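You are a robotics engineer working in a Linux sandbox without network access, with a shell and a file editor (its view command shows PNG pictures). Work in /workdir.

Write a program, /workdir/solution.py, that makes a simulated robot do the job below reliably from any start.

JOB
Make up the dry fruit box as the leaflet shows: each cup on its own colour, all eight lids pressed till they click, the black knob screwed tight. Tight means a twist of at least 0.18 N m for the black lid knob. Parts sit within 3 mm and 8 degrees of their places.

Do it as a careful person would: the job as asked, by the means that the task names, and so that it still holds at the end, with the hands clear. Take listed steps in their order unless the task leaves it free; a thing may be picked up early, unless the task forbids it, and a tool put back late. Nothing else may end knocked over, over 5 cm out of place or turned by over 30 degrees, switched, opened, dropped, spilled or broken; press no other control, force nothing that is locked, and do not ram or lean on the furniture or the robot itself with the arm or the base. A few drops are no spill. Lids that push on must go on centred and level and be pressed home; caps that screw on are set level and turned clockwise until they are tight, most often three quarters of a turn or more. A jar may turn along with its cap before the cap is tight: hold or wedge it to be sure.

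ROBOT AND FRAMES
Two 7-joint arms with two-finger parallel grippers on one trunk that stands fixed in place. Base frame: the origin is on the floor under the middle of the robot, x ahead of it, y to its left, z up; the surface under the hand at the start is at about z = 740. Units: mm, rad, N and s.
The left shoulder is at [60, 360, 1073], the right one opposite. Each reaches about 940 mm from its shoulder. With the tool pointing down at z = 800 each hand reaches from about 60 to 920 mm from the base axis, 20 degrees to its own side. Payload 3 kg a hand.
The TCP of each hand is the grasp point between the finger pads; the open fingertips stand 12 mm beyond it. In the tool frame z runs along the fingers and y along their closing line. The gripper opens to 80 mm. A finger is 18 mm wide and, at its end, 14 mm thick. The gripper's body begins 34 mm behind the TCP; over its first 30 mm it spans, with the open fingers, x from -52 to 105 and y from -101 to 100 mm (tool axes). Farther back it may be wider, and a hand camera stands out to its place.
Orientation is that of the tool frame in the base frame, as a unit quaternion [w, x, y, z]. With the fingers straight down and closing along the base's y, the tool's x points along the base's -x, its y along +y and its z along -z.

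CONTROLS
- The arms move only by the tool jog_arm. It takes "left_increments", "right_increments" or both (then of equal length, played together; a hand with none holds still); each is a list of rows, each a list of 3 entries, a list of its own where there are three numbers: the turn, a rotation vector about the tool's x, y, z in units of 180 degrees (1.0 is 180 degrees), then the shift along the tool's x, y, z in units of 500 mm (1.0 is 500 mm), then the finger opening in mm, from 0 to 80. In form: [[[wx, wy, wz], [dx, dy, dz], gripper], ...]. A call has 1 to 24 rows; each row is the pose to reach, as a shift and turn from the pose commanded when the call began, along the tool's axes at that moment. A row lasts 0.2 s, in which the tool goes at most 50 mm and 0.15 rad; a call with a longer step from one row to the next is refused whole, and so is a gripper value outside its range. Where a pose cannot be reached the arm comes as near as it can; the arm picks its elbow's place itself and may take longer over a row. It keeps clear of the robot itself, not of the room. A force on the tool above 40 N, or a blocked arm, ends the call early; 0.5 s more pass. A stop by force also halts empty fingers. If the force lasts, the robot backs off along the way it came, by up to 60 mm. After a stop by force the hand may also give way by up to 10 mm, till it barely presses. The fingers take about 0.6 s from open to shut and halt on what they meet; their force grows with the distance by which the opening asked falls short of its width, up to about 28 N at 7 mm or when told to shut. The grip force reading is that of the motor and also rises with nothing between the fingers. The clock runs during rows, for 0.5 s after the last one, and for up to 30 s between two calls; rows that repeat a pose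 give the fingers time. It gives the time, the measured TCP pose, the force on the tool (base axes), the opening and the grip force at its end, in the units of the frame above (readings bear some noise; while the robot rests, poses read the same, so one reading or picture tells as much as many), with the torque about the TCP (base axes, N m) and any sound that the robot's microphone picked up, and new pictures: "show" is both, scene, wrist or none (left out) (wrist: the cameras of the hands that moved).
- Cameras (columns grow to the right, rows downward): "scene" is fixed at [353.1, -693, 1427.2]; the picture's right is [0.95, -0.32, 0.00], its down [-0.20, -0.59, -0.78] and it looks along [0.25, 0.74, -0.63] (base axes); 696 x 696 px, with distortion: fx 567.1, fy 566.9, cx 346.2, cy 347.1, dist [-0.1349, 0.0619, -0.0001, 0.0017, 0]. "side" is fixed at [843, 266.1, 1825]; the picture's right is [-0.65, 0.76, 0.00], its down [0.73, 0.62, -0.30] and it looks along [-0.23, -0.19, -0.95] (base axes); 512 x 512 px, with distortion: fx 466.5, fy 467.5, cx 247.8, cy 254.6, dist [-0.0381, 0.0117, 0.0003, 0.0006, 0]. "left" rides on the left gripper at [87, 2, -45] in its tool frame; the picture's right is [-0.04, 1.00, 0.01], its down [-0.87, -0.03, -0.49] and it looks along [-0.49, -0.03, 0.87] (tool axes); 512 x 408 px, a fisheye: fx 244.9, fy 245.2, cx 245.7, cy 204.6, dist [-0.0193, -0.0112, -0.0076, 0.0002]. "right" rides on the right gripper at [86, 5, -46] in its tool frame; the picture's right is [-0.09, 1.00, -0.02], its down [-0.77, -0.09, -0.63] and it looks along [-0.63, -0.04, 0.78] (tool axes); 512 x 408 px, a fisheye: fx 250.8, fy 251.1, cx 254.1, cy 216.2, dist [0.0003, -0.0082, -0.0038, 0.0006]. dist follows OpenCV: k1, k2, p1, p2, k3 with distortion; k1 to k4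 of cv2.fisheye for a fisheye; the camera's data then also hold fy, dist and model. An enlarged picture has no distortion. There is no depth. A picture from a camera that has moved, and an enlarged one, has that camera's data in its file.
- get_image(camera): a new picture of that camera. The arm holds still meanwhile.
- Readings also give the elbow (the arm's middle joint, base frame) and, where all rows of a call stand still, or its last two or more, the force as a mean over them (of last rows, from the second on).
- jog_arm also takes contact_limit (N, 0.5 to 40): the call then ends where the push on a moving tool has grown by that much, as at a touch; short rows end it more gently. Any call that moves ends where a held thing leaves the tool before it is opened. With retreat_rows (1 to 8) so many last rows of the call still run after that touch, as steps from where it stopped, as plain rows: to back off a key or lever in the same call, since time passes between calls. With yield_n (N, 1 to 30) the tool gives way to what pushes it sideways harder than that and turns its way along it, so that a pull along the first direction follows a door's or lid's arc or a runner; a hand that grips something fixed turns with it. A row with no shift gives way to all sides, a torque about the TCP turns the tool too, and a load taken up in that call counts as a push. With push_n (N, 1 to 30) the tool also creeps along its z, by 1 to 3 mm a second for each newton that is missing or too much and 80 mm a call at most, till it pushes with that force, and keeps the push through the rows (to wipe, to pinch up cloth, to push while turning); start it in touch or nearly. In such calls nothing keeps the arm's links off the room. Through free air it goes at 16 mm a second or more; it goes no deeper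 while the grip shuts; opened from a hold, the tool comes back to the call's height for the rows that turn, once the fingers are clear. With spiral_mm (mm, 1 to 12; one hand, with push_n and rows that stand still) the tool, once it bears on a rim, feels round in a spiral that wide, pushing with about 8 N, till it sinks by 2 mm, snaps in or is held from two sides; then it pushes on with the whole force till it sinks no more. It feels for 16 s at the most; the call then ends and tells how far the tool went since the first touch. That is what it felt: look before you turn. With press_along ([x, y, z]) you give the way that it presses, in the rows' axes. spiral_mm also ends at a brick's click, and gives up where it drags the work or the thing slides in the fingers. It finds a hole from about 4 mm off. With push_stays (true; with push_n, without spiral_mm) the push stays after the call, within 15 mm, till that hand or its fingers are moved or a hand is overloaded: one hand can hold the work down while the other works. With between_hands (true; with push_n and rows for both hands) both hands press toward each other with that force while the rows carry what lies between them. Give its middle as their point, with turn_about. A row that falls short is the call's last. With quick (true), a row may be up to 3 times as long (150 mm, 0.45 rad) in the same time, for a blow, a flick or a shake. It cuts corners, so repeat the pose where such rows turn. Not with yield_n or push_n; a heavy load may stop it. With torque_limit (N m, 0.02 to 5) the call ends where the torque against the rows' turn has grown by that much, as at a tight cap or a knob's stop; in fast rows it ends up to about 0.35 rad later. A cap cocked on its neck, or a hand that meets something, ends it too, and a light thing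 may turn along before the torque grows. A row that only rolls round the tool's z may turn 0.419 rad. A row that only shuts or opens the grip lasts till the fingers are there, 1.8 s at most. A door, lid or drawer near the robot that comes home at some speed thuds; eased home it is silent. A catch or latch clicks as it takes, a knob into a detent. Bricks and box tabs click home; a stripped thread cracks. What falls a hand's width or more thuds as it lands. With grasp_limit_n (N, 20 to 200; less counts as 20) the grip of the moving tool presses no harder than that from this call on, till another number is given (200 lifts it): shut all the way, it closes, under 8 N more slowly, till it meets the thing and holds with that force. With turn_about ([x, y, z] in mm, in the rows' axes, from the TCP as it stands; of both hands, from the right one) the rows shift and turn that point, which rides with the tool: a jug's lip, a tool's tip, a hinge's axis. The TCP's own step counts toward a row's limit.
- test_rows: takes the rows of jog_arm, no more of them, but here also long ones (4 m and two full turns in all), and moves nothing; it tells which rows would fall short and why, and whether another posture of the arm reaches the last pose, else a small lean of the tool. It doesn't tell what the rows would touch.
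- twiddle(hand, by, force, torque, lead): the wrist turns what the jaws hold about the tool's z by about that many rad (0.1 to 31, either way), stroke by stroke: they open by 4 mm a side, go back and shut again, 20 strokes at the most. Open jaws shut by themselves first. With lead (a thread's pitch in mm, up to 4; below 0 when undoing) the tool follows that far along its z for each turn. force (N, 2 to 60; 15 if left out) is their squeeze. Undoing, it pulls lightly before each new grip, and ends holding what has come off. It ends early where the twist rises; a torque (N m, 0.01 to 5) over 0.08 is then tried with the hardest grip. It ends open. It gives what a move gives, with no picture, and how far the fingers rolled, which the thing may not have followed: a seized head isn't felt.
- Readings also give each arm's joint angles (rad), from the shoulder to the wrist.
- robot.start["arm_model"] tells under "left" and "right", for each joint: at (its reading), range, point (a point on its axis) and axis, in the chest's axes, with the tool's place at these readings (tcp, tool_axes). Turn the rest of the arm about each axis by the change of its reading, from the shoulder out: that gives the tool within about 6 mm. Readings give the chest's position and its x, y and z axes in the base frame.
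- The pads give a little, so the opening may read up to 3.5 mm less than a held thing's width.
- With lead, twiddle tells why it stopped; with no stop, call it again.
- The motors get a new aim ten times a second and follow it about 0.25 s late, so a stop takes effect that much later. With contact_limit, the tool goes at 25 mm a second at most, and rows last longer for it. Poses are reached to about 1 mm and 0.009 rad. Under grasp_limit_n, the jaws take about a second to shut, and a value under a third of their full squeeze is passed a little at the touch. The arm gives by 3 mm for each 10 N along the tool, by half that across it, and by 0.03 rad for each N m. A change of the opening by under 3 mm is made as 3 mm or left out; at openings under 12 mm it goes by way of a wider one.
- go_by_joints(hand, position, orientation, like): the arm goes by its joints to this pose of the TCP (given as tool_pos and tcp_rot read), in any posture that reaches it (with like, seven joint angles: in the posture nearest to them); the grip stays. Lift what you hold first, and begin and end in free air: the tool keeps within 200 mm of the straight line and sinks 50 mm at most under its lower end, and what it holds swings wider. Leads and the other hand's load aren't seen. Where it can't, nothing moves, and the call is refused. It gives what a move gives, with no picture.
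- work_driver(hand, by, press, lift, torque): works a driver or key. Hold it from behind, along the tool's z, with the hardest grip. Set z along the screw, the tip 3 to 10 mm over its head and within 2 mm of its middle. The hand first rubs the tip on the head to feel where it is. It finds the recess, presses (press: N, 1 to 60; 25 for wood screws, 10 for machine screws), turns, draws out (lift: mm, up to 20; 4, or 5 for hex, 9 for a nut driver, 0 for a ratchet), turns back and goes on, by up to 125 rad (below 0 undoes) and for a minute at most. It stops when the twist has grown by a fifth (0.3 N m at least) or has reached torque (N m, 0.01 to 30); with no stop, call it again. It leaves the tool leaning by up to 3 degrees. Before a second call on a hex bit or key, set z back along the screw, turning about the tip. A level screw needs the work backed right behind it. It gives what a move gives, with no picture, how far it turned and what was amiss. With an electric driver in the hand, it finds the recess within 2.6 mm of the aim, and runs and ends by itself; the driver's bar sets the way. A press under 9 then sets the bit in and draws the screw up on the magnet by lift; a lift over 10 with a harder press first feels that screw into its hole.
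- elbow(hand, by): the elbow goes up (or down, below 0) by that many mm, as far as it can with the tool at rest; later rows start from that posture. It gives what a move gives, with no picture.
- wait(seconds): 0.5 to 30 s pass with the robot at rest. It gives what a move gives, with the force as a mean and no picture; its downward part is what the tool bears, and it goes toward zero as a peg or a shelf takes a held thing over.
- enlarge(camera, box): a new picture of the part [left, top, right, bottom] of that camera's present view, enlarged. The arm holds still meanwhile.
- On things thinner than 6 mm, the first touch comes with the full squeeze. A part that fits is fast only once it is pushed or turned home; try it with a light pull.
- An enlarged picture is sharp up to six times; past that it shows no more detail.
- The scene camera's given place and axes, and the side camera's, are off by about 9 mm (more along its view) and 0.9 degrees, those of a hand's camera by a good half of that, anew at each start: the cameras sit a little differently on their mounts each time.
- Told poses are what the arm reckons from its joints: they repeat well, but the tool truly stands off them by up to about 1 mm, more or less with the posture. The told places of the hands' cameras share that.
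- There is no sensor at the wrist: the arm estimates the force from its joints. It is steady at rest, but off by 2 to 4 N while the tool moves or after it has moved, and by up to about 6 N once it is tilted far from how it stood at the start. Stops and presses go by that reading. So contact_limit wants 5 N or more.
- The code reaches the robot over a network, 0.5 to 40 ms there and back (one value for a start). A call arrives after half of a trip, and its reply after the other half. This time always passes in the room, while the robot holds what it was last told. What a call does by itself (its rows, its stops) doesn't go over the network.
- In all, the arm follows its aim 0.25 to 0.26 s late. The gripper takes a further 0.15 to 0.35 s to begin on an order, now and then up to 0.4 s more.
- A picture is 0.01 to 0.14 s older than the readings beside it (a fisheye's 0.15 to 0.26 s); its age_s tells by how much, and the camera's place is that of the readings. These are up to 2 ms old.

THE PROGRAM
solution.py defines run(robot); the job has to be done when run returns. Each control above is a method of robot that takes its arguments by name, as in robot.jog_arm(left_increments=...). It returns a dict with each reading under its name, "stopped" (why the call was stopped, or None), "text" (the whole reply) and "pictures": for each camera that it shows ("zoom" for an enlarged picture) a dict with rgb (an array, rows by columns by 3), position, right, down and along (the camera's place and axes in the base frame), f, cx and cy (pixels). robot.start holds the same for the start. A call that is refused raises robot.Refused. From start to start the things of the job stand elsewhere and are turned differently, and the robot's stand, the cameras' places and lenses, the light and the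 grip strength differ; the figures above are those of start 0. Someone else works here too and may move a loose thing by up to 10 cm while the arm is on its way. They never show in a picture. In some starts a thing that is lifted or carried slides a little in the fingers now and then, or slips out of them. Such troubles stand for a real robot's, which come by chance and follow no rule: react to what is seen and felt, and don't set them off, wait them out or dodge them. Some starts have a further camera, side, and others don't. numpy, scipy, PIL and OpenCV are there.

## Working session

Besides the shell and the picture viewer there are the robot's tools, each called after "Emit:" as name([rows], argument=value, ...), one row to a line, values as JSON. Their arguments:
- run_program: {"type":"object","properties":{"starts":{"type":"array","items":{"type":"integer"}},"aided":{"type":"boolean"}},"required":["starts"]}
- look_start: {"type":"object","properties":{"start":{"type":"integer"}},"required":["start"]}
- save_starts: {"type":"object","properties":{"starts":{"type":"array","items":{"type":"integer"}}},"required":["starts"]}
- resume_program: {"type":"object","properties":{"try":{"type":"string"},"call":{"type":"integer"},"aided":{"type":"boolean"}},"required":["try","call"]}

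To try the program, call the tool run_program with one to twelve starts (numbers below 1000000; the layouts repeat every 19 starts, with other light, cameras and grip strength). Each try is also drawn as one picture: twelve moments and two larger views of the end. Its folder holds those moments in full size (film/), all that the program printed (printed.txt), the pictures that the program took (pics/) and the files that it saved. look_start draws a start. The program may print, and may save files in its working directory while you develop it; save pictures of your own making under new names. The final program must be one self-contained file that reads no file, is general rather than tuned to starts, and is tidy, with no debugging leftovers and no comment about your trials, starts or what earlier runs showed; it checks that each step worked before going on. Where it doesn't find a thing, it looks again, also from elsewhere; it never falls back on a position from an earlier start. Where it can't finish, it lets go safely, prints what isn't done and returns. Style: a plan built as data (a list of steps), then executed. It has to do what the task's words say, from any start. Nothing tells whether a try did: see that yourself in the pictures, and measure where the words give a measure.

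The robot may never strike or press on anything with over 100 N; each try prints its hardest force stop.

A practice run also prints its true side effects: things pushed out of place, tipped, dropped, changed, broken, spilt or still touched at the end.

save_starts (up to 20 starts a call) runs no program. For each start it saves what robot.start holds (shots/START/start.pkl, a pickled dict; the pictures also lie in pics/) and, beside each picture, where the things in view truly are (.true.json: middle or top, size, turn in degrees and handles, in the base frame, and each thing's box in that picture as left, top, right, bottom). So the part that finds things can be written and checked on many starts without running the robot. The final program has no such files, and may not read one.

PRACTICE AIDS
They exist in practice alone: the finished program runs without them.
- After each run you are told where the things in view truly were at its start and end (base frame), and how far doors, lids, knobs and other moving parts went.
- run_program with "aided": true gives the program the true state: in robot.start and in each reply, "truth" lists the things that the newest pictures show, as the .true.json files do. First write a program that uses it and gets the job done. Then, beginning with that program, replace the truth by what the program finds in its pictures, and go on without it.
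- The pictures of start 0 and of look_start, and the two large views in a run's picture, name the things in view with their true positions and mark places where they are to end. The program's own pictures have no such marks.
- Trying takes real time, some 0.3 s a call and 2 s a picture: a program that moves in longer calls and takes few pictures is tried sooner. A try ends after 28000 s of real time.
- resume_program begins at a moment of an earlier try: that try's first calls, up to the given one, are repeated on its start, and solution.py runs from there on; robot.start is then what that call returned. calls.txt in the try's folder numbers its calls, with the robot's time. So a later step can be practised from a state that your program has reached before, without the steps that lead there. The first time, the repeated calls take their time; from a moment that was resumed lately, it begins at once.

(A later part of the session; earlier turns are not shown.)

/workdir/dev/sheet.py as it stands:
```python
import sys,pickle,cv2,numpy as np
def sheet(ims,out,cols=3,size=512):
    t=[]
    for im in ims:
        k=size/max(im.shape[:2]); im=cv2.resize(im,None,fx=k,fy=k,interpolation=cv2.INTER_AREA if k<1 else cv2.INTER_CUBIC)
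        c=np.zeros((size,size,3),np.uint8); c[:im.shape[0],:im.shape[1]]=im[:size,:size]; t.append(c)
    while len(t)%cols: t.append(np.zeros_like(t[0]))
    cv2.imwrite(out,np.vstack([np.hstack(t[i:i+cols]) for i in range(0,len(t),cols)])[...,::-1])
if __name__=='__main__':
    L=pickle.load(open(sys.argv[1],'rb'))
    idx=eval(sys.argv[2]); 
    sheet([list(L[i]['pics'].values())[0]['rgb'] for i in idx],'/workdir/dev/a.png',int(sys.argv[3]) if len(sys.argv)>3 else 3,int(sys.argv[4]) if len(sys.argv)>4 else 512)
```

```bash
cd /workdir && cat src/c_view.py src/d_fit.py src/e_parts.py
```

```text
# ---------------------------------------------------------------- pictures

HUES = {"red": 356, "orange": 22, "yellow": 48, "green": 132, "blue": 216, "purple": 270}
COLOURS = (*HUES, "white")


def told_pose(picture):
    axes = np.column_stack([picture["right"], picture["down"], picture["along"]])
    return pose(picture["position"], Rotation.from_matrix(axes).as_matrix())


def sample(image, uv):
    uv = np.asarray(uv, np.float32)
    return cv2.remap(image, uv[..., 0], uv[..., 1], cv2.INTER_LINEAR, borderMode=cv2.BORDER_REPLICATE)


def hsv(rgb):
    """Hue in degrees, saturation and value from 0 to 1."""
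    rgb = np.asarray(rgb, np.float32)
    return np.moveaxis(cv2.cvtColor(rgb.reshape(-1, 1, 3) / 255, cv2.COLOR_RGB2HSV).reshape(rgb.shape), -1, 0)


def likeness(rgb):
    """How well the pixels match each of COLOURS, from 0 to 1."""
    hue, saturation, value = hsv(rgb)
    vivid = np.clip((saturation - .25) / .2, 0, 1) * np.clip(value / .1, 0, 1)
    spreads = {"red": 14, "orange": 13, "yellow": 15}
    tints = [vivid * np.exp(-(((hue - HUES[name] + 180) % 360 - 180) / spreads.get(name, 28)) ** 2) for name in HUES]
    return np.array(tints + [np.clip((.4 - saturation) / .2, 0, 1) * np.clip((value - .25) / .3, 0, 1)], np.float32)


class View:
    """A picture from a hand camera, with that camera's place."""

    def __init__(self, picture, arm, told=None):
        self.arm, self.rgb = arm, picture["rgb"]
        self.told = told_pose(picture) if told is None else told
        self.focal = np.array([picture["f"], picture.get("fy", picture["f"])])
        self.middle = np.array([picture["cx"], picture["cy"]])
        self.fisheye = picture["dist"] if picture.get("model") == "fisheye" else None
        self.smooth = cv2.GaussianBlur(self.rgb.astype(np.float32), (0, 0), .9)
        grain = np.median(np.linalg.norm(np.diff(self.smooth[::4], axis=1), axis=-1))
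        self.faintest = max(2.5, 3.5 * grain)
        self.opening = arm.width

    @property
    def T(self):
        return self.told @ self.arm.mount_error

    def project(self, points, T=None):
        T = self.T if T is None else T
        local = (np.asarray(points, float) - T[:3, 3]) @ T[:3, :3]
        if self.fisheye is None:
            scale = 1 / np.maximum(local[..., 2], 1.)
        else:
            radius = np.hypot(local[..., 0], local[..., 1]) + 1e-9
            angle = np.minimum(np.arctan2(radius, local[..., 2]), 1.4)
            scale = angle * np.polyval([*self.fisheye[::-1], 1], angle ** 2) / radius
        return local[..., :2] * scale[..., None] * self.focal + self.middle

    def holds(self, uv, margin=3):
        inside = ((uv > margin) & (uv < np.array(self.rgb.shape[1::-1]) - 1 - margin)).all(-1)
        if self.fisheye is not None:
            inside &= np.linalg.norm((uv - self.middle) / self.focal, axis=-1) < 1.
        return inside

    def behind_fingers(self, points):
        to_tool = self.arm.mount @ np.linalg.inv(self.told)
        eye = carried(to_tool, self.T[:3, 3])
        rays = carried(to_tool, points) - eye
        hidden = np.zeros(points.shape[:-1], bool)
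        for x in (-10., 0., 10.):
            share = (x - eye[0]) / np.minimum(rays[..., 0], -1e-6)
            _, y, z = np.moveaxis(eye + rays * share[..., None], -1, 0)
            out = np.abs(y) - self.opening / 2
            hidden |= (share < 1) & (z < TIP + 1) & (out > -1) & (out < 17 + np.clip(-z, 0, 15))
        return hidden

    def plan(self, centre, half, step):
        """The picture laid on the level plane through centre: colours, points, and which are seen."""
        offsets = np.arange(-half, half + step, step)
        x, y = np.meshgrid(offsets, offsets)
        points = centre + np.stack([x, y, 0 * x], -1)
        uv = self.project(points)
        return sample(self.smooth, uv), points, self.holds(uv)


# ---------------------------------------------------------------- fitting shapes to pictures

@dataclass(frozen=True)
class Shape:
    """The edges of a part at scale 1, with the origin in the middle of its foot."""
    rings: tuple            # (x, y, radius, height)
    solids: tuple = ()      # (x, y, radius, low, high): cylinders that hide what is behind them
    flanks: tuple = ()      # (radius, low, high): cylinders whose side lines show
    mouth: tuple = ()       # (radius, height): an opening through which all below it is seen

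    def outline(self, eye):
        """Points on the edges that show from eye, and the edges' directions there."""
        points, along = [], []
        for x, y, radius, height in self.rings:
            angles = turns(int(np.clip(2.2 * radius, 16, 100)))
            points.append(radius * heading(angles) + [x, y, height])
            along.append(heading(angles + np.pi / 2))
        for radius, low, high in self.flanks:
            if norm(eye[:2]) > max(1.5 * radius, .3 * abs(eye[2])):
                heights = np.arange(low + 1, high, 2.5)[:, None]
                for side in (-1, 1):
                    angle = np.arctan2(eye[1], eye[0]) + side * np.arccos(radius / norm(eye[:2]))
                    points.append(radius * heading(angle) + heights * UP)
                    along.append(np.ones_like(heights) * UP)
        points, along = np.vstack(points), np.vstack(along)
        rays = eye - points
        rise = np.where(np.abs(rays[:, 2]) < 1e-6, 1e-6, rays[:, 2])
        shows = np.ones(len(points), bool)
        for x, y, radius, low, high in self.solids:
            enter, leave = np.sort(np.clip([(z - points[:, 2]) / rise for z in (low + .3, high - .3)], 0, 1), 0)
            start = points[:, :2] - [x, y]
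            nearest = np.clip(-(start * rays[:, :2]).sum(1) / ((rays[:, :2] ** 2).sum(1) + 1e-9), enter, leave)
            shows &= (enter == leave) | (np.linalg.norm(start + nearest[:, None] * rays[:, :2], axis=1) > radius - .3)
        if self.mouth:
            radius, height = self.mouth
            crossing = points + rays * ((height - points[:, 2]) / rise)[:, None]
            shows &= (points[:, 2] > height - 3) | (np.linalg.norm(crossing[:, :2], axis=1) < radius)
        return points[shows], along[shows]


@dataclass(eq=False)
class Thing:
    kind: str
    shape: Shape
    T: np.ndarray
    scale: float
    colour: str = ""
    match: float = 0.       # the share of its outline that was last found in the pictures

    @property
    def foot(self):
        return self.T[:3, 3]

    @property
    def axis(self):
        return self.T[:3, 2]

    @property
    def tilt(self):
        return float(np.arccos(np.clip(self.T[2, 2], -1, 1)))

    @property
    def hub(self):
        """The point of its axis at the height of its first ring."""
        return self.point(self.shape.rings[0][3])

    def point(self, height):
        return self.foot + self.axis * height * self.scale

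    def trace(self, view):
        """Its outline in a view: the shape's points, their pixels, the normals there, pixels per mm."""
        eye = carried(np.linalg.inv(self.T), view.T[:3, 3]) / self.scale
        points, along = self.shape.outline(eye)
        room = carried(self.T, points * self.scale)
        uv = view.project(room)
        tangent = view.project(room + along @ self.T[:3, :3].T) - uv
        length = np.linalg.norm(tangent, axis=1) + 1e-9
        normal = np.stack([tangent[:, 1], -tangent[:, 0]], 1) / length[:, None]
        keep = view.holds(uv) & ~view.behind_fingers(room)
        return points[keep], uv[keep], normal[keep], float(np.max(length[keep], initial=.1))


def slopes_across(view, uv, normal, span):
    """How fast the colour changes along each normal, at offsets of up to span pixels."""
    offsets = np.arange(-span - 1, span + 1.01, .5)
    across = uv[:, None] + normal[:, None] * offsets[:, None]
    tangent = normal[:, None, ::-1] * [1, -1]
    profile = sum(sample(view.smooth, across + k * tangent) for k in (-1.5, 0, 1.5)) / 3
    slope = np.linalg.norm(profile[:, 2:] - profile[:, :-2], axis=-1)
    return slope[:, :-2], slope[:, 1:-1], slope[:, 2:], offsets[2:-2]


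def find_edges(thing, view, reach):
    """Seeks the edge near each outline point, up to reach (mm) across it."""
    points, uv, normal, density = thing.trace(view)
    if len(points) < 8:
        return (view, points[:0], uv[:0], normal[:0]), np.zeros(0, bool)
    span = float(np.clip(reach * density, 1.5, 30))
    before, at, after, offsets = slopes_across(view, uv, normal, span)
    worth = (at >= before) * (at > after) * np.minimum(at, 30) * np.exp(-(offsets / span) ** 2)
    best = np.arange(len(uv)), worth.argmax(1)
    bend = np.minimum(before[best] - 2 * at[best] + after[best], -1e-6)
    offset = offsets[best[1]] + .25 * (before[best] - after[best]) / bend
    found = (worth[best] > 0) & (at[best] > view.faintest)
    close = found & (np.abs(offset) < max(.8, .5 * density))
    return (view, points[found], (uv + normal * offset[:, None])[found], normal[found]), close


def slide(thing, view, reach):
    """Shifts the thing level, by up to reach (mm), to where most edges lie under its outline."""
    points, uv, normal, density = thing.trace(view)
    if len(points) < 20:
        return replace(thing, match=0.)
    grid = np.linspace(-reach, reach, 13)
    shifts = np.array([(x, y, 0) for x in grid for y in grid])
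    middle = thing.hub
    moves = (view.project(middle + shifts) - view.project(middle)) @ normal.T
    before, at, after, offsets = slopes_across(view, uv, normal, np.abs(moves).max() + 1)
    crests = ((at >= before) * (at > after) * at ** 2 / (at ** 2 + (2 * view.faintest) ** 2)).astype(np.float32)
    width = 2 * int(max(1, density * reach / 6)) + 1
    crests = cv2.blur(cv2.dilate(crests, np.ones((1, width))), (width, 1))
    columns = np.clip(np.round((moves - offsets[0]) * 2).astype(int), 0, len(offsets) - 1)
    scores = crests[np.arange(len(uv)), columns].mean(1)
    return replace(thing, T=shifted(thing.T, shifts[scores.argmax()]), match=float(scores.max()))


def leeway(shift=0., rise=0., tilt=0., yaw=0., scale=0., mount=0.):
    """How far each unknown of a fit may be expected to be off; 0 holds it still."""
    return np.array([shift, shift, rise, tilt, tilt, yaw, scale, *[mount * 5] * 3, *[mount * .01] * 3])


LOOSE = leeway(shift=15, rise=15, tilt=.4)
LEVEL = leeway(shift=15, rise=1.)


def fit(thing, views, slack, reaches=(2.5, 1.8, 1.2, 1.), marks=None):
    """The thing moved so that its outline lies on the edges in the views.

    marks are matches to begin with. With leeway for the mount, the camera's is corrected too.
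    """
    free, values = np.flatnonzero(slack), np.zeros(len(slack))
    arm = views[0].arm
    mount, pivot = arm.mount_error, thing.hub

    def state(x):
        T = pose(pivot + x[:3], rot(x[3:6])) @ shifted(thing.T, -pivot)
        arm.mount_error = mount @ pose(x[7:10], rot(x[10:13]))
        return replace(thing, T=T, scale=thing.scale + x[6])

    def misses(x, matches):
        moved = state(x)
        return np.concatenate([((view.project(carried(moved.T, points * moved.scale)) - uv) * normal).sum(1)
                               for view, points, uv, normal in matches])

    for reach in ([None] * 2 if marks else []) + list(reaches):
        matches = marks if reach is None else [find_edges(state(values), view, reach)[0] for view in views]
        miss = misses(values, matches)
        if len(miss) < 12:
            break
        steps = np.diag(slack)[free] * 1e-3
        slopes = np.stack([misses(values + step, matches) - miss for step in steps], 1) * 1e3
        change = np.zeros(len(free))
        for _ in range(5):
            left = miss + slopes @ change
            weights = .3 / (1 + (left / max(.5, 2 * np.median(np.abs(left)))) ** 2)
            change = -np.linalg.solve(slopes.T * weights @ slopes + np.eye(len(free)),
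                                      slopes.T * weights @ miss + values[free] / slack[free])
        values[free] += change * slack[free]
    result = state(values)
    result.match = agreement(result, views)
    return result


def agreement(thing, views):
    close = np.concatenate([find_edges(thing, view, 1.6)[1] for view in views])
    return float(close.sum() / max(len(close), 30))


def settle(thing, view, axes, slack=LOOSE, reach=8.):
    """The best fit near the thing's place, trying each of the given directions for its axis."""
    tries = []
    for axis in axes:
        T = pose(thing.hub, rot(swing(thing.axis, axis))) @ shifted(thing.T, -thing.hub)
        tries.append(slide(replace(thing, T=T), view, reach))
    tries = [slide(guess, view, 3.) for guess in tries[:1] + sorted(tries[1:], key=lambda t: -t.match)[:4]]
    return max((fit(guess, [view], slack) for guess in tries), key=lambda t: t.match)


def leanings(axis, tilts, count):
    """The axis itself, and directions round it at the given tilts."""
    turn = rot(swing(UP, axis))
    return [axis] + [turn @ (UP * np.cos(tilt) + heading(a) * np.sin(tilt)) for tilt in tilts for a in turns(count)]


# ---------------------------------------------------------------- the parts (mm, at scale 1)

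SEAT_PITCH = 61.65
SEATS = np.vstack([[0, 0, 0], SEAT_PITCH * heading(turns(6))])
SEAT_DISC = 20.7        # radius of a seat's coloured disc
SEAT_DEPTH = 10.
BOX_FLOOR = 3.          # the seats' height over the board
BOX_RADIUS = 96.2
BOX_RIM = 56.           # over the seats
BOARD = 12.             # the board's thickness


@dataclass(frozen=True)
class Kind:
    shape: Shape
    bulk: tuple             # (radius, top): cylinders that enclose it
    width: float            # where the fingers take it
    hold: tuple             # the heights between which they take it


KINDS = {
    "cup": Kind(Shape(((0, 0, 21.5, 33.5), (0, 0, 26.5, 32.5), (0, 0, 26.5, 1.5)),
                      ((0, 0, 26.5, 1.5, 32.5),), ((26.5, 2, 32),)), ((26.5, 33.5),), 53., (22.5, 33.5)),
    "lid": Kind(Shape(((0, 0, 29.5, 8.5), (0, 0, 25.5, 8.5), (0, 0, 6.6, 23.)),
                      ((0, 0, 7, 8.5, 23.),), ((7, 9, 22),)), ((29.5, 8.5), (7, 24)), 14., (10.5, 24)),
    "cover": Kind(Shape(((0, 0, 81, 11), (0, 0, 99.6, 10.4), (0, 0, 12, 11.1)),
                        ((0, 0, 5, 11.1, 33),)), ((100, 11), (5, 33)), 10., (13, 24)),
    "collar": Kind(Shape(((0, 0, 17, 9), (0, 0, 6.45, 12), (0, 0, 17, 0)),
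                         ((0, 0, 17, 0, 9),), ((17, 1, 8),)), ((17, 12),), 34., (1.5, 9)),
    "knob": Kind(Shape(((0, 0, 17.5, 27), (0, 0, 17.5, 15), (0, 0, 10, 0)),
                       ((0, 0, 17.5, 15, 27), (0, 0, 10, 0, 15)), ((17.5, 15, 27), (10, 0, 12))), ((17.5, 30),), 35., (14, 28)),
}


def box_shape(filling):
    """The box with what its seats hold so far: None, "cup" or "lid" for each."""
    rings, solids = [(0, 0, BOX_RADIUS, BOX_RIM)], []
    for (x, y, _), content in zip(SEATS, filling):
        if content is None:
            rings.append((x, y, SEAT_DISC, 0))
        elif content == "cup":
            rings += [(x, y, radius, height) for _, _, radius, height in KINDS["cup"].shape.rings[:2]]
            solids.append((x, y, 26.5, 0, 32.5))
        else:
            rings += [(x, y, radius, LID_ON_CUP + height) for _, _, radius, height in KINDS["lid"].shape.rings[:2]]
            solids += [(x, y, 29, 0, LID_ON_CUP + 8.5), (x, y, 7, 0, LID_ON_CUP + 24)]
    return Shape(tuple(rings), tuple(solids), mouth=(BOX_RADIUS - 3, BOX_RIM))


LID_ON_CUP = 27.
```

```bash
cd /workdir && cat src/f_bench.py dev/rec.py dev/load.py dev/exp2.py
```

```text
# ---------------------------------------------------------------- finding things

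def spot_seats(view, centre, half):
    """Finds the ring of coloured seats: a score of up to 7, each seat's middle, and its colour."""
    step = 3.
    rgb, points, seen = view.plan(centre, half, step)
    tints = likeness(rgb) * seen
    discs = np.array([cv2.blur(tint, (11, 11)) for tint in tints])
    best = (-1.,)
    for yaw in np.linspace(-np.pi / 6, np.pi / 6, 12, endpoint=False):
        cells = np.round(SEATS @ rot(UP * yaw).T / step).astype(int)
        under = np.array([np.roll(discs, (-j, -i), (1, 2)) for i, j, _ in cells])
        score = np.minimum(under.max(0).sum(0), under.max(1).sum(0))
        j, i = np.unravel_index(score.argmax(), score.shape)
        if score[j, i] > best[0]:
            best = score[j, i], points[j, i] + cells * step, under[:, :, j, i]
    score, middles, table = best
    colours = linear_sum_assignment(-table)[1]
    for middle, colour in zip(middles, colours):
        for _ in range(3):
            weights = tints[colour] ** 2 * (np.linalg.norm(points - middle, axis=-1) < 27)
            middle += np.tensordot(weights, points - middle, 2) / (weights.sum() + 1e-3)
    return score, middles, [COLOURS[colour] for colour in colours]


def disc_mean(image, radius):
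    size = 2 * int(round(radius)) + 1
    kernel = cv2.getStructuringElement(cv2.MORPH_ELLIPSE, (size, size)).astype(np.float32)
    return cv2.filter2D(np.asarray(image, np.float32), -1, kernel / kernel.sum())


def blackness(rgb):
    return np.clip((26 - np.ptp(rgb, axis=-1)) / 14, 0, 1) * np.clip((125 - rgb.max(-1)) / 50, 0, 1)


def ring_score(rgb, seen, radii):
    """For each pixel, the share of the rings round it (radii in pixels) on which an edge lies."""
    dy, dx = np.gradient(rgb, axis=(0, 1))
    power = (dx ** 2 + dy ** 2).sum(-1) + 1e-6
    score = np.zeros(seen.shape, np.float32)
    angles = turns(32)[:16]
    for angle in angles:
        c, s = np.cos(angle), np.sin(angle)
        along = ((c * dx + s * dy) ** 2).sum(-1)
        edge = cv2.dilate((seen * (along / power) ** 4 * along / (along + 25)).astype(np.float32), np.ones((2, 2)))
        for radius in (*radii, *-np.array(radii)):
            score += np.roll(edge, (round(radius * s), round(radius * c)), (0, 1))
    return score / (2 * len(radii) * len(angles))


def tint_of(thing, view):
    """The middle colour of the thing's top face, between its first two rings."""
    (*_, inner, low), (*_, outer, high) = thing.shape.rings[:2]
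    ring = (inner + outer) / 2 * heading(turns(40)) + UP * (low + high) / 2
    if thing.kind == "knob":
        ring *= [.55, .55, 1]
    return np.median(sample(view.smooth, view.project(carried(thing.T, ring * thing.scale))[None])[0], 0)


def colour_name(rgb):
    hue, saturation, _ = hsv(rgb)
    if saturation < .27:
        return "white"
    return min(HUES, key=lambda name: abs((hue - HUES[name] + 180) % 360 - 180))


class Bench:
    """What is known of the box, the loose parts and their surroundings."""

    GOOD = {"cup": .68, "lid": .68, "cover": .6, "collar": .68, "knob": .6}

    def __init__(self, arms):
        self.arms = arms
        self.box = None
        self.seat_colours = []
        self.filling = [None] * 7
        self.loose = []
        self.backdrop = np.zeros((0, 4))

    @property
    def scale(self):
        return self.box.scale

    @property
    def board(self):
        return self.box.foot[2] - BOX_FLOOR * self.scale

    def use(self, arm):
        for other in self.arms:
            if other is not arm:
                other.park()
        return arm

    def nearest_arms(self, point):
        return sorted(self.arms, key=lambda arm: norm(arm.shoulder - point))

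    def viewpoints(self, arm, target, distances, slants, rays=(.3,)):
        """Reachable poses from which the hand's camera has the target in view."""
        for distance, slant, ray, yaw in itertools.product(distances, slants, rays, turns(12)):
            for side in turns(8 if slant else 1):
                back = UP * np.cos(slant) + heading(side) * np.sin(slant)
                axes = tool_axes(yaw)
                axes = rot(swing(axes @ [-np.sin(ray), 0, np.cos(ray)], -back)) @ axes
                T = pose(target + distance * back - axes @ arm.mount[:3, 3], axes)
                ahead, _, above = T[:3, 3] - target
                if axes[2, 2] < -.82 and above > 140 + 2 * max(ahead, 0) and arm.strain(T) < .6:
                    yield T

    def look_down(self, target, height=370., radius=230., arm=None, slants=(0., .2, .4, .6)):
        """An enlarged picture of a place from as straight above it as an arm can get."""
        for slant, arm in itertools.product(slants, [arm] if arm else self.nearest_arms(target)):
            poses = list(self.viewpoints(arm, target, [height], [slant]))
            if poses:
                goal = min(poses, key=lambda T: arm.strain(T) + .2 * abs(arm.posture(T)[1] - arm.roll))
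                self.use(arm).move(at_height(arm.aim, max(arm.aim[2, 3], self.level + 150)), goal, opening=WIDE, rest=1)
                return arm.look(target, radius) if radius else arm.look()
        raise Trouble("no arm can look at a place that it has to see")

    # -- the box and the cameras

    def find_box(self):
        self.level = 755.
        for x, y in ((640, 90), (640, -150), (620, 300), (480, 0), (780, 0)):
            target = np.array([x, y, self.level])
            score, middles, colours = spot_seats(self.look_down(target, 400, None), target, 330)
            print('box score', score)  #dev
            if score > 4.5:
                break
        else:
            raise Trouble("the box is not to be seen")
        self.seat_colours = colours
        x, y, _ = middles[1] - middles[4]
        guess = Thing("box", Shape(box_shape(self.filling).rings[1:], mouth=(BOX_RADIUS - 3, BOX_RIM)),
                      pose(middles.mean(0), rot(UP * np.arctan2(y, x))), 1.)
        self.box = guess
        sights = {arm: self.circle_box(arm) for arm in self.arms}
        fits = [fit(guess, views, leeway(20, 15, 0, .2, .08, 1), (5, 4, 3, 2, 1.5, 1), marks) for views, marks in sights.values()]
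        print([(f.foot.round(1), round(f.scale, 4), round(f.match, 2)) for f in fits])  #dev
        if min(box.match for box in fits) < .5:
            raise Trouble("the pictures of the box do not agree")
        scale, z = np.mean([(box.scale, box.foot[2]) for box in fits], 0)
        for box, (views, _) in zip(fits, sights.values()):
            self.box = fit(replace(box, T=at_height(box.T, z), scale=scale), views, leeway(5, 0, 0, .05, 0, 1), (4, 3, 2, 1, 1))
            print(self.box.foot, self.box.match, views[0].arm.mount_error[:3, 3])  #dev
        self.level = self.board

    def circle_box(self, arm):
        """Pictures of the box from poses as unlike as can be, which tell how the camera is mounted."""
        centre = self.box.foot
        poses = list(self.viewpoints(arm, centre, (205, 270, 370), (0, .28, .55), (.15, .6)))
        if len(poses) < 6:
            raise Trouble("an arm cannot look into the box")
        traits = np.array([[*T[:3, 0], *3 * T[:3, 2], norm((T @ arm.mount)[:3, 3] - centre) / 80] for T in poses])
        chosen = [int(traits[:, -1].argmin())]
        while len(chosen) < 6:
            chosen.append(int(np.linalg.norm(traits[:, None] - traits[chosen], axis=-1).min(1).argmax()))
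        views, marks = [], []
        for T in sorted((poses[i] for i in chosen), key=lambda T: -arm.posture(T)[1]):
            self.use(arm).move(T, rest=1)
            view = arm.look(centre + UP * 15, 115)
            score, middles, colours = spot_seats(view, centre, 150)
            print('cal', round(score, 1), round(norm(view.T[:3, 3] - centre)))  #dev
            if score > 4:
                seats = SEATS[[self.seat_colours.index(colour) for colour in colours]]
                views.append(view)
                marks += [(view, seats, view.project(middles), np.tile(normal, (7, 1))) for normal in np.eye(2)]
        if len(views) < 4:
            raise Trouble("the box is hidden from a hand's camera")
        return views, marks

    # -- the loose parts

    def candidates(self, kind, view, centre, half):
        """Places near centre where a thing of this kind may be, the likeliest first."""
        step, rings = 2., KINDS[kind].shape.rings
        rgb, points, seen = view.plan(np.array([*centre[:2], self.board + rings[0][3] * self.scale - 3]), half, step)
        radii = [ring[2] * self.scale / step for ring in rings[:2]]
        if kind == "knob":
            black = blackness(rgb) * seen
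            score = disc_mean(black, .8 * radii[0]) - .8 * disc_mean(black, 2 * radii[0]) + .15
        else:
            score = ring_score(rgb, seen, radii)
            if kind == "collar":
                score *= np.clip(3 * disc_mean(likeness(rgb)[COLOURS.index("yellow")], radii[0]), 0, 1)
        score = cv2.GaussianBlur(score, (0, 0), .8)
        peaks = (score == cv2.dilate(score, np.ones((15, 15)))) & (score > .36)
        return points[peaks][np.argsort(-score[peaks])]

    def examine(self, guess, view):
        """The thing as this view shows it near the guess, or None if it is not there."""
        axes = leanings(UP, (.22, .45), 8)
        if guess.kind == "knob":
            axes += leanings(UP, (1.15,), 18)[1:]
        thing = settle(guess, view, [guess.axis] + axes, leeway(15, 6, .4))
        tint = tint_of(thing, view)
        thing.colour = colour_name(tint) if thing.kind == "cup" else ""
        looks_right = {"collar": colour_name(tint) in ("yellow", "orange"), "knob": blackness(tint) > .3,
                       "lid": hsv(tint)[1] < .4}.get(thing.kind, True)
        lies_low = -BOARD - 8 < thing.foot[2] - self.board < 16 and (thing.tilt < .65 or thing.kind == "knob")
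        print('    ex', thing.kind, thing.colour, thing.foot.round(1), round(np.degrees(thing.tilt)), round(thing.match, 2), tint.round(), looks_right, lies_low)  #dev
        return thing if thing.match > self.GOOD[thing.kind] and looks_right and lies_low else None

    def taken(self, point, ignore=None):
        """Whether the box or a known thing stands at this place."""
        return norm((point - self.box.foot)[:2]) < BOX_RADIUS * self.scale + 5 or any(
            norm((point - thing.hub)[:2]) < KINDS[thing.kind].bulk[0][0] * self.scale + 5
            for thing in self.loose if thing is not ignore)

    def scan(self, view, centre, half, wanted):
        """Adds the things that the view shows to the known ones; wanted lists (kind, colour)."""
        for kind in ("cover", "cup", "lid", "collar", "knob"):
            misses = 0
            if not any(kind == name for name, _ in self.lacking(wanted)):
                continue
            for point in self.candidates(kind, view, centre, half):
                if self.taken(point) or misses > 7:
                    continue
                guess = Thing(kind, KINDS[kind].shape, np.eye(4), self.scale)
                thing = self.examine(replace(guess, T=pose(point - guess.hub)), view)
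                if thing and (kind, thing.colour) in self.lacking(wanted) and not self.taken(thing.hub):
                    self.loose.append(thing)
                else:
                    misses += 1

    def lacking(self, wanted):
        return Counter(wanted) - Counter((thing.kind, thing.colour) for thing in self.loose)

    def survey(self, wanted):
        """Looks over the table, from further places too while something wanted is not found."""
        first = [(-30, -120), (-40, -350), (-30, 120), (-40, 340)]
        further = [(x, y) for y in (460, 230, 0, -230, -460, -600) for x in (-170, 60)]
        views = []
        for x, y in first + further:
            if len(views) >= len(first) and not self.lacking(wanted):
                break
            target = carried(self.box.T, [x, y, 0])
            views.append(self.look_down(target, *((370, 230) if (x, y) in first else (290, 160))))
            self.scan(views[-1], target, 300, wanted)
        return views




# ---- development shim
import pickle as _pk, traceback as _tb, time as _tm
class _Rec:
    def __init__(s, robot):
        s._r = robot; s.start = robot.start; s.Refused = robot.Refused
        s._f = open('rec.pkl', 'wb'); _pk.dump(('start', {}, s._pack(robot.start)), s._f); s.n = 0
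    def _pack(s, r):
        r = dict(r); r['pictures'] = {c: {**p, 'rgb': cv2.imencode('.png', p['rgb'])[1]} for c, p in r.get('pictures', {}).items()}
        return r
    def __getattr__(s, name):
        def call(**kw):
            s.n += 1
            try: r = getattr(s._r, name)(**kw)
            except s.Refused as e:
                _pk.dump((name, kw, str(e)), s._f); print('#%d REFUSED' % s.n, e); raise
            _pk.dump((name, kw, s._pack(r)), s._f); s._f.flush()
            if 't' in r:
                h = kw.get('hand') or ('left' if 'left_increments' in kw else 'right')
                extra = [l for l in r['text'].split('\n') if not l.startswith(('left_', 'right_', 'chest', 't:')) and 'joints allow' not in l]
                o = {k: v for k, v in kw.items() if 'incr' not in k}
                print('  #%d' % s.n, r['t'], h[0], r[h + '_tool_pos'], 'F', r[h + '_wrist_force'], 'Tz', r[h + '_torque'][2], 'w', r[h + '_gripper_width'], r[h + '_grip_force'], o or '', extra or '')
            else: print('  #%d' % s.n, name)
            return r
        return call
_run = run
def run(robot):
    t = _tm.process_time()
    try: _run(_Rec(robot))
    except Exception: print(_tb.format_exc())
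    print('cpu', round(_tm.process_time() - t)); print('\n' * 3000)
import pickle,cv2,numpy as np,glob,sys,re
sys.path.insert(0,'/workdir/dev')
from sheet import sheet
np.set_printoptions(suppress=True,linewidth=200,precision=2)
def records(run):
    out=[]
    with open(glob.glob(f'/workdir/runs/{run}/rec.pkl')[0],'rb') as f:
        while True:
            try: n,kw,r=pickle.load(f)
            except EOFError: break
            if isinstance(r,dict):
                for p in r['pictures'].values(): p['rgb']=cv2.imdecode(p['rgb'],-1)
            out.append((n,kw,r))
    return out
class Fake:
    class Refused(Exception): pass
    def __init__(s,rec): s.start=rec[0][2]
def src(g,pat='*'):
    for f in sorted(glob.glob(f'/workdir/src/{pat}.py')): exec(compile(open(f).read(),f,'exec'),g)
def draw(v, Ps, k=2, col=(0,255,255)):
    im = cv2.resize(v.rgb, None, fx=k, fy=k, interpolation=cv2.INTER_CUBIC)
    for P in Ps:
        for u in v.project(P):
            if np.abs(u).max()<3000: cv2.circle(im, tuple(np.round(((u + .5) * k - .5)*4).astype(int)), 6, col, -1, cv2.LINE_AA, 2)
    return im
def tagged(run,g):
    rec=records(run); rb=Fake(rec); A={s:g['Arm'](rb,s) for s in ('left','right')}; out=[]; tag=''
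    for l in open(f'/workdir/runs/{run}/printed.txt'):
        m=re.match(r'  #(\d+) (enlarge|get_image)',l)
        if m:
            last=[r for n,kw,r in rec[:int(m[1])] if isinstance(r,dict) and 't' in r][-1]
            for a in A.values(): a.read(last)
            n,kw,r=rec[int(m[1])]; v=g['View'](list(r['pictures'].values())[0],A[kw['camera']]); v.tag=tag.strip(); v.n=int(m[1]); out.append(v)
        elif not l.startswith('  #'): tag=l
    return rec,A,out
def recal(run,g,tag='cal'):
    """Calibration from the recorded box views of a run."""
    rec,A,V=tagged(run,g); b=g['Bench'](list(A.values()))
    it=iter(V); b.look_down=lambda *a,**k: next(it)
    for a in A.values():
        a.move=lambda *x,**k: None; a.look=lambda *x,**k: next(it)
    import io,contextlib
    with contextlib.redirect_stdout(io.StringIO()): b.find_box()
    return rec,A,list(it),b
def run(robot):
    arms=[Arm(robot,'left'),Arm(robot,'right')]
    b=Bench(arms); b.find_box()
    wanted=[('cup',c) for c in COLOURS]+[('lid','')]*7+[('cover',''),('collar','')]
    V=b.survey(wanted); print('LACK',b.lacking(wanted))
    for t in b.loose: print('FOUND',t.kind,t.colour,t.foot.round(1),round(np.degrees(t.tilt)),round(t.match,2))
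    K=[p for v in V[1:2] for p in b.candidates('knob',v,v.T[:3,3],300) if not b.taken(p)]
    print('KNOBS',np.round(K))
    for P in (K[0]-UP*8,[t for t in b.loose if t.kind=='cover'][0].point(22)):
        a=b.use(b.nearest_arms(P)[0])
        for yw,pt,up,back in ((0,0,75,0),(0,-.2,45,70),(-1.3,-.2,45,60),(.9,0,60,20)):
            Rr=tool_axes(yw*a.sign,pt); T=pose(P+UP*up+back*unit(Rr[:,0]*[1,1,0]),Rr)
            while a.strain(T)>2: T=shifted(T,-10*unit((P-a.shoulder)*[1,1,0]))
            a.move(at_height(a.T,max(a.T[2,3],900)),at_height(T,900),T,rest=1); print('CLOSE',P.round(1).tolist()); a.look(P,32)
```

View /workdir/start0/pics/000_scene.png

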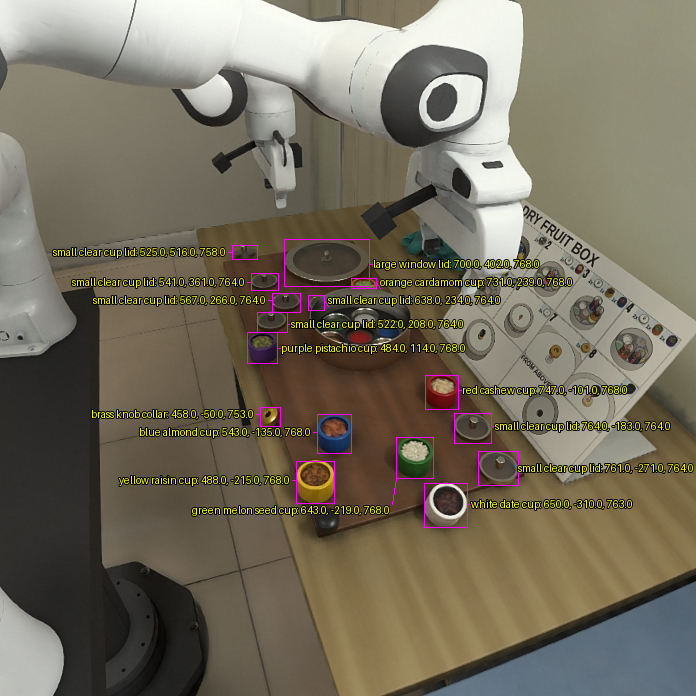

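```bash
cd /workdir && ls runs/002_start5/pics | grep png | tr '\n' ' '; echo; ls runs/004_start0/pics | grep png | tr '\n' ' '; echo; ls runs/007_start5/pics | grep png | tr '\n' ' '; cat dev/sheet.py; cat runs/002_start5/calls.txt | cut -c1-200
```

```text
000_left.png 000_right.png 000_scene.png 000_side.png 001_zoom.png 002_zoom.png 003_zoom.png 004_zoom.png 005_zoom.png 006_zoom.png 007_zoom.png 008_zoom.png 009_zoom.png 
000_left.png 000_right.png 000_scene.png 000_side.png 001_zoom.png 002_zoom.png 005_left.png 006_zoom.png 008_left.png 009_zoom.png 012_left.png 013_zoom.png 015_left.png 016_zoom.png 019_left.png 020_zoom.png 024_right.png 025_zoom.png 027_right.png 028_zoom.png 030_right.png 031_zoom.png 
000_left.png 000_right.png 000_scene.png 000_side.png 004_left.png 007_zoom.png 009_zoom.png 012_zoom.png 014_zoom.png 017_zoom.png 019_zoom.png 023_zoom.png 026_zoom.png 028_zoom.png 031_zoom.png 033_zoom.png 035_zoom.png 041_zoom.png 045_zoom.png 049_zoom.png 052_zoom.png 054_zoom.png 057_zoom.png 059_zoom.png 062_zoom.png 064_zoom.png 067_zoom.png 071_zoom.png 073_zoom.png 076_zoom.png 078_zoom.png 080_zoom.png 083_zoom.png 086_zoom.png 089_zoom.png 091_zoom.png 094_zoom.png 097_zoom.png 100_zoom.png 102_zoom.png 105_zoom.png import sys,pickle,cv2,numpy as np
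def sheet(ims,out,cols=3,size=512):
    t=[]
    for im in ims:
        k=size/max(im.shape[:2]); im=cv2.resize(im,None,fx=k,fy=k,interpolation=cv2.INTER_AREA if k<1 else cv2.INTER_CUBIC)
        c=np.zeros((size,size,3),np.uint8); c[:im.shape[0],:im.shape[1]]=im[:size,:size]; t.append(c)
    while len(t)%cols: t.append(np.zeros_like(t[0]))
    cv2.imwrite(out,np.vstack([np.hstack(t[i:i+cols]) for i in range(0,len(t),cols)])[...,::-1])
if __name__=='__main__':
    L=pickle.load(open(sys.argv[1],'rb'))
    idx=eval(sys.argv[2]); 
    sheet([list(L[i]['pics'].values())[0]['rgb'] for i in idx],'/workdir/dev/a.png',int(sys.argv[3]) if len(sys.argv)>3 else 3,int(sys.argv[4]) if len(sys.argv)>4 else 512)
1 0.1 s enlarge
2 0.1 s enlarge
3 0.2 s enlarge
4 0.2 s enlarge
5 0.3 s enlarge
6 0.3 s enlarge
7 0.4 s enlarge
8 0.4 s enlarge
9 0.5 s enlarge
```

View /workdir/dev/b.png

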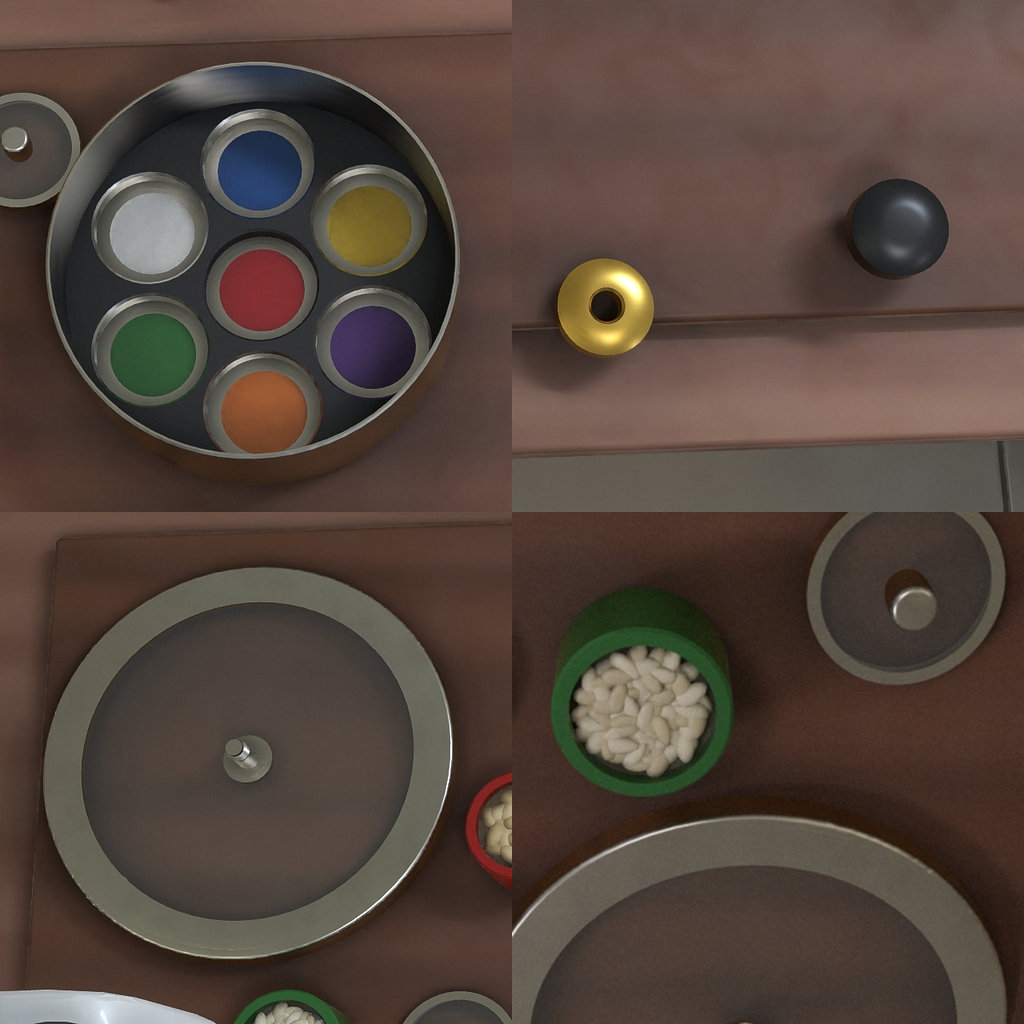

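```bash
cd /workdir && python3 -c "
import sys; sys.path.insert(0,'dev')
from sheet import sheet
import cv2
ims=[cv2.imread(f'runs/002_start5/pics/00{i}_zoom.png')[...,::-1] for i in range(1,10)]
sheet(ims,'dev/a.png',3,512)"
```

```text
(no output)
```

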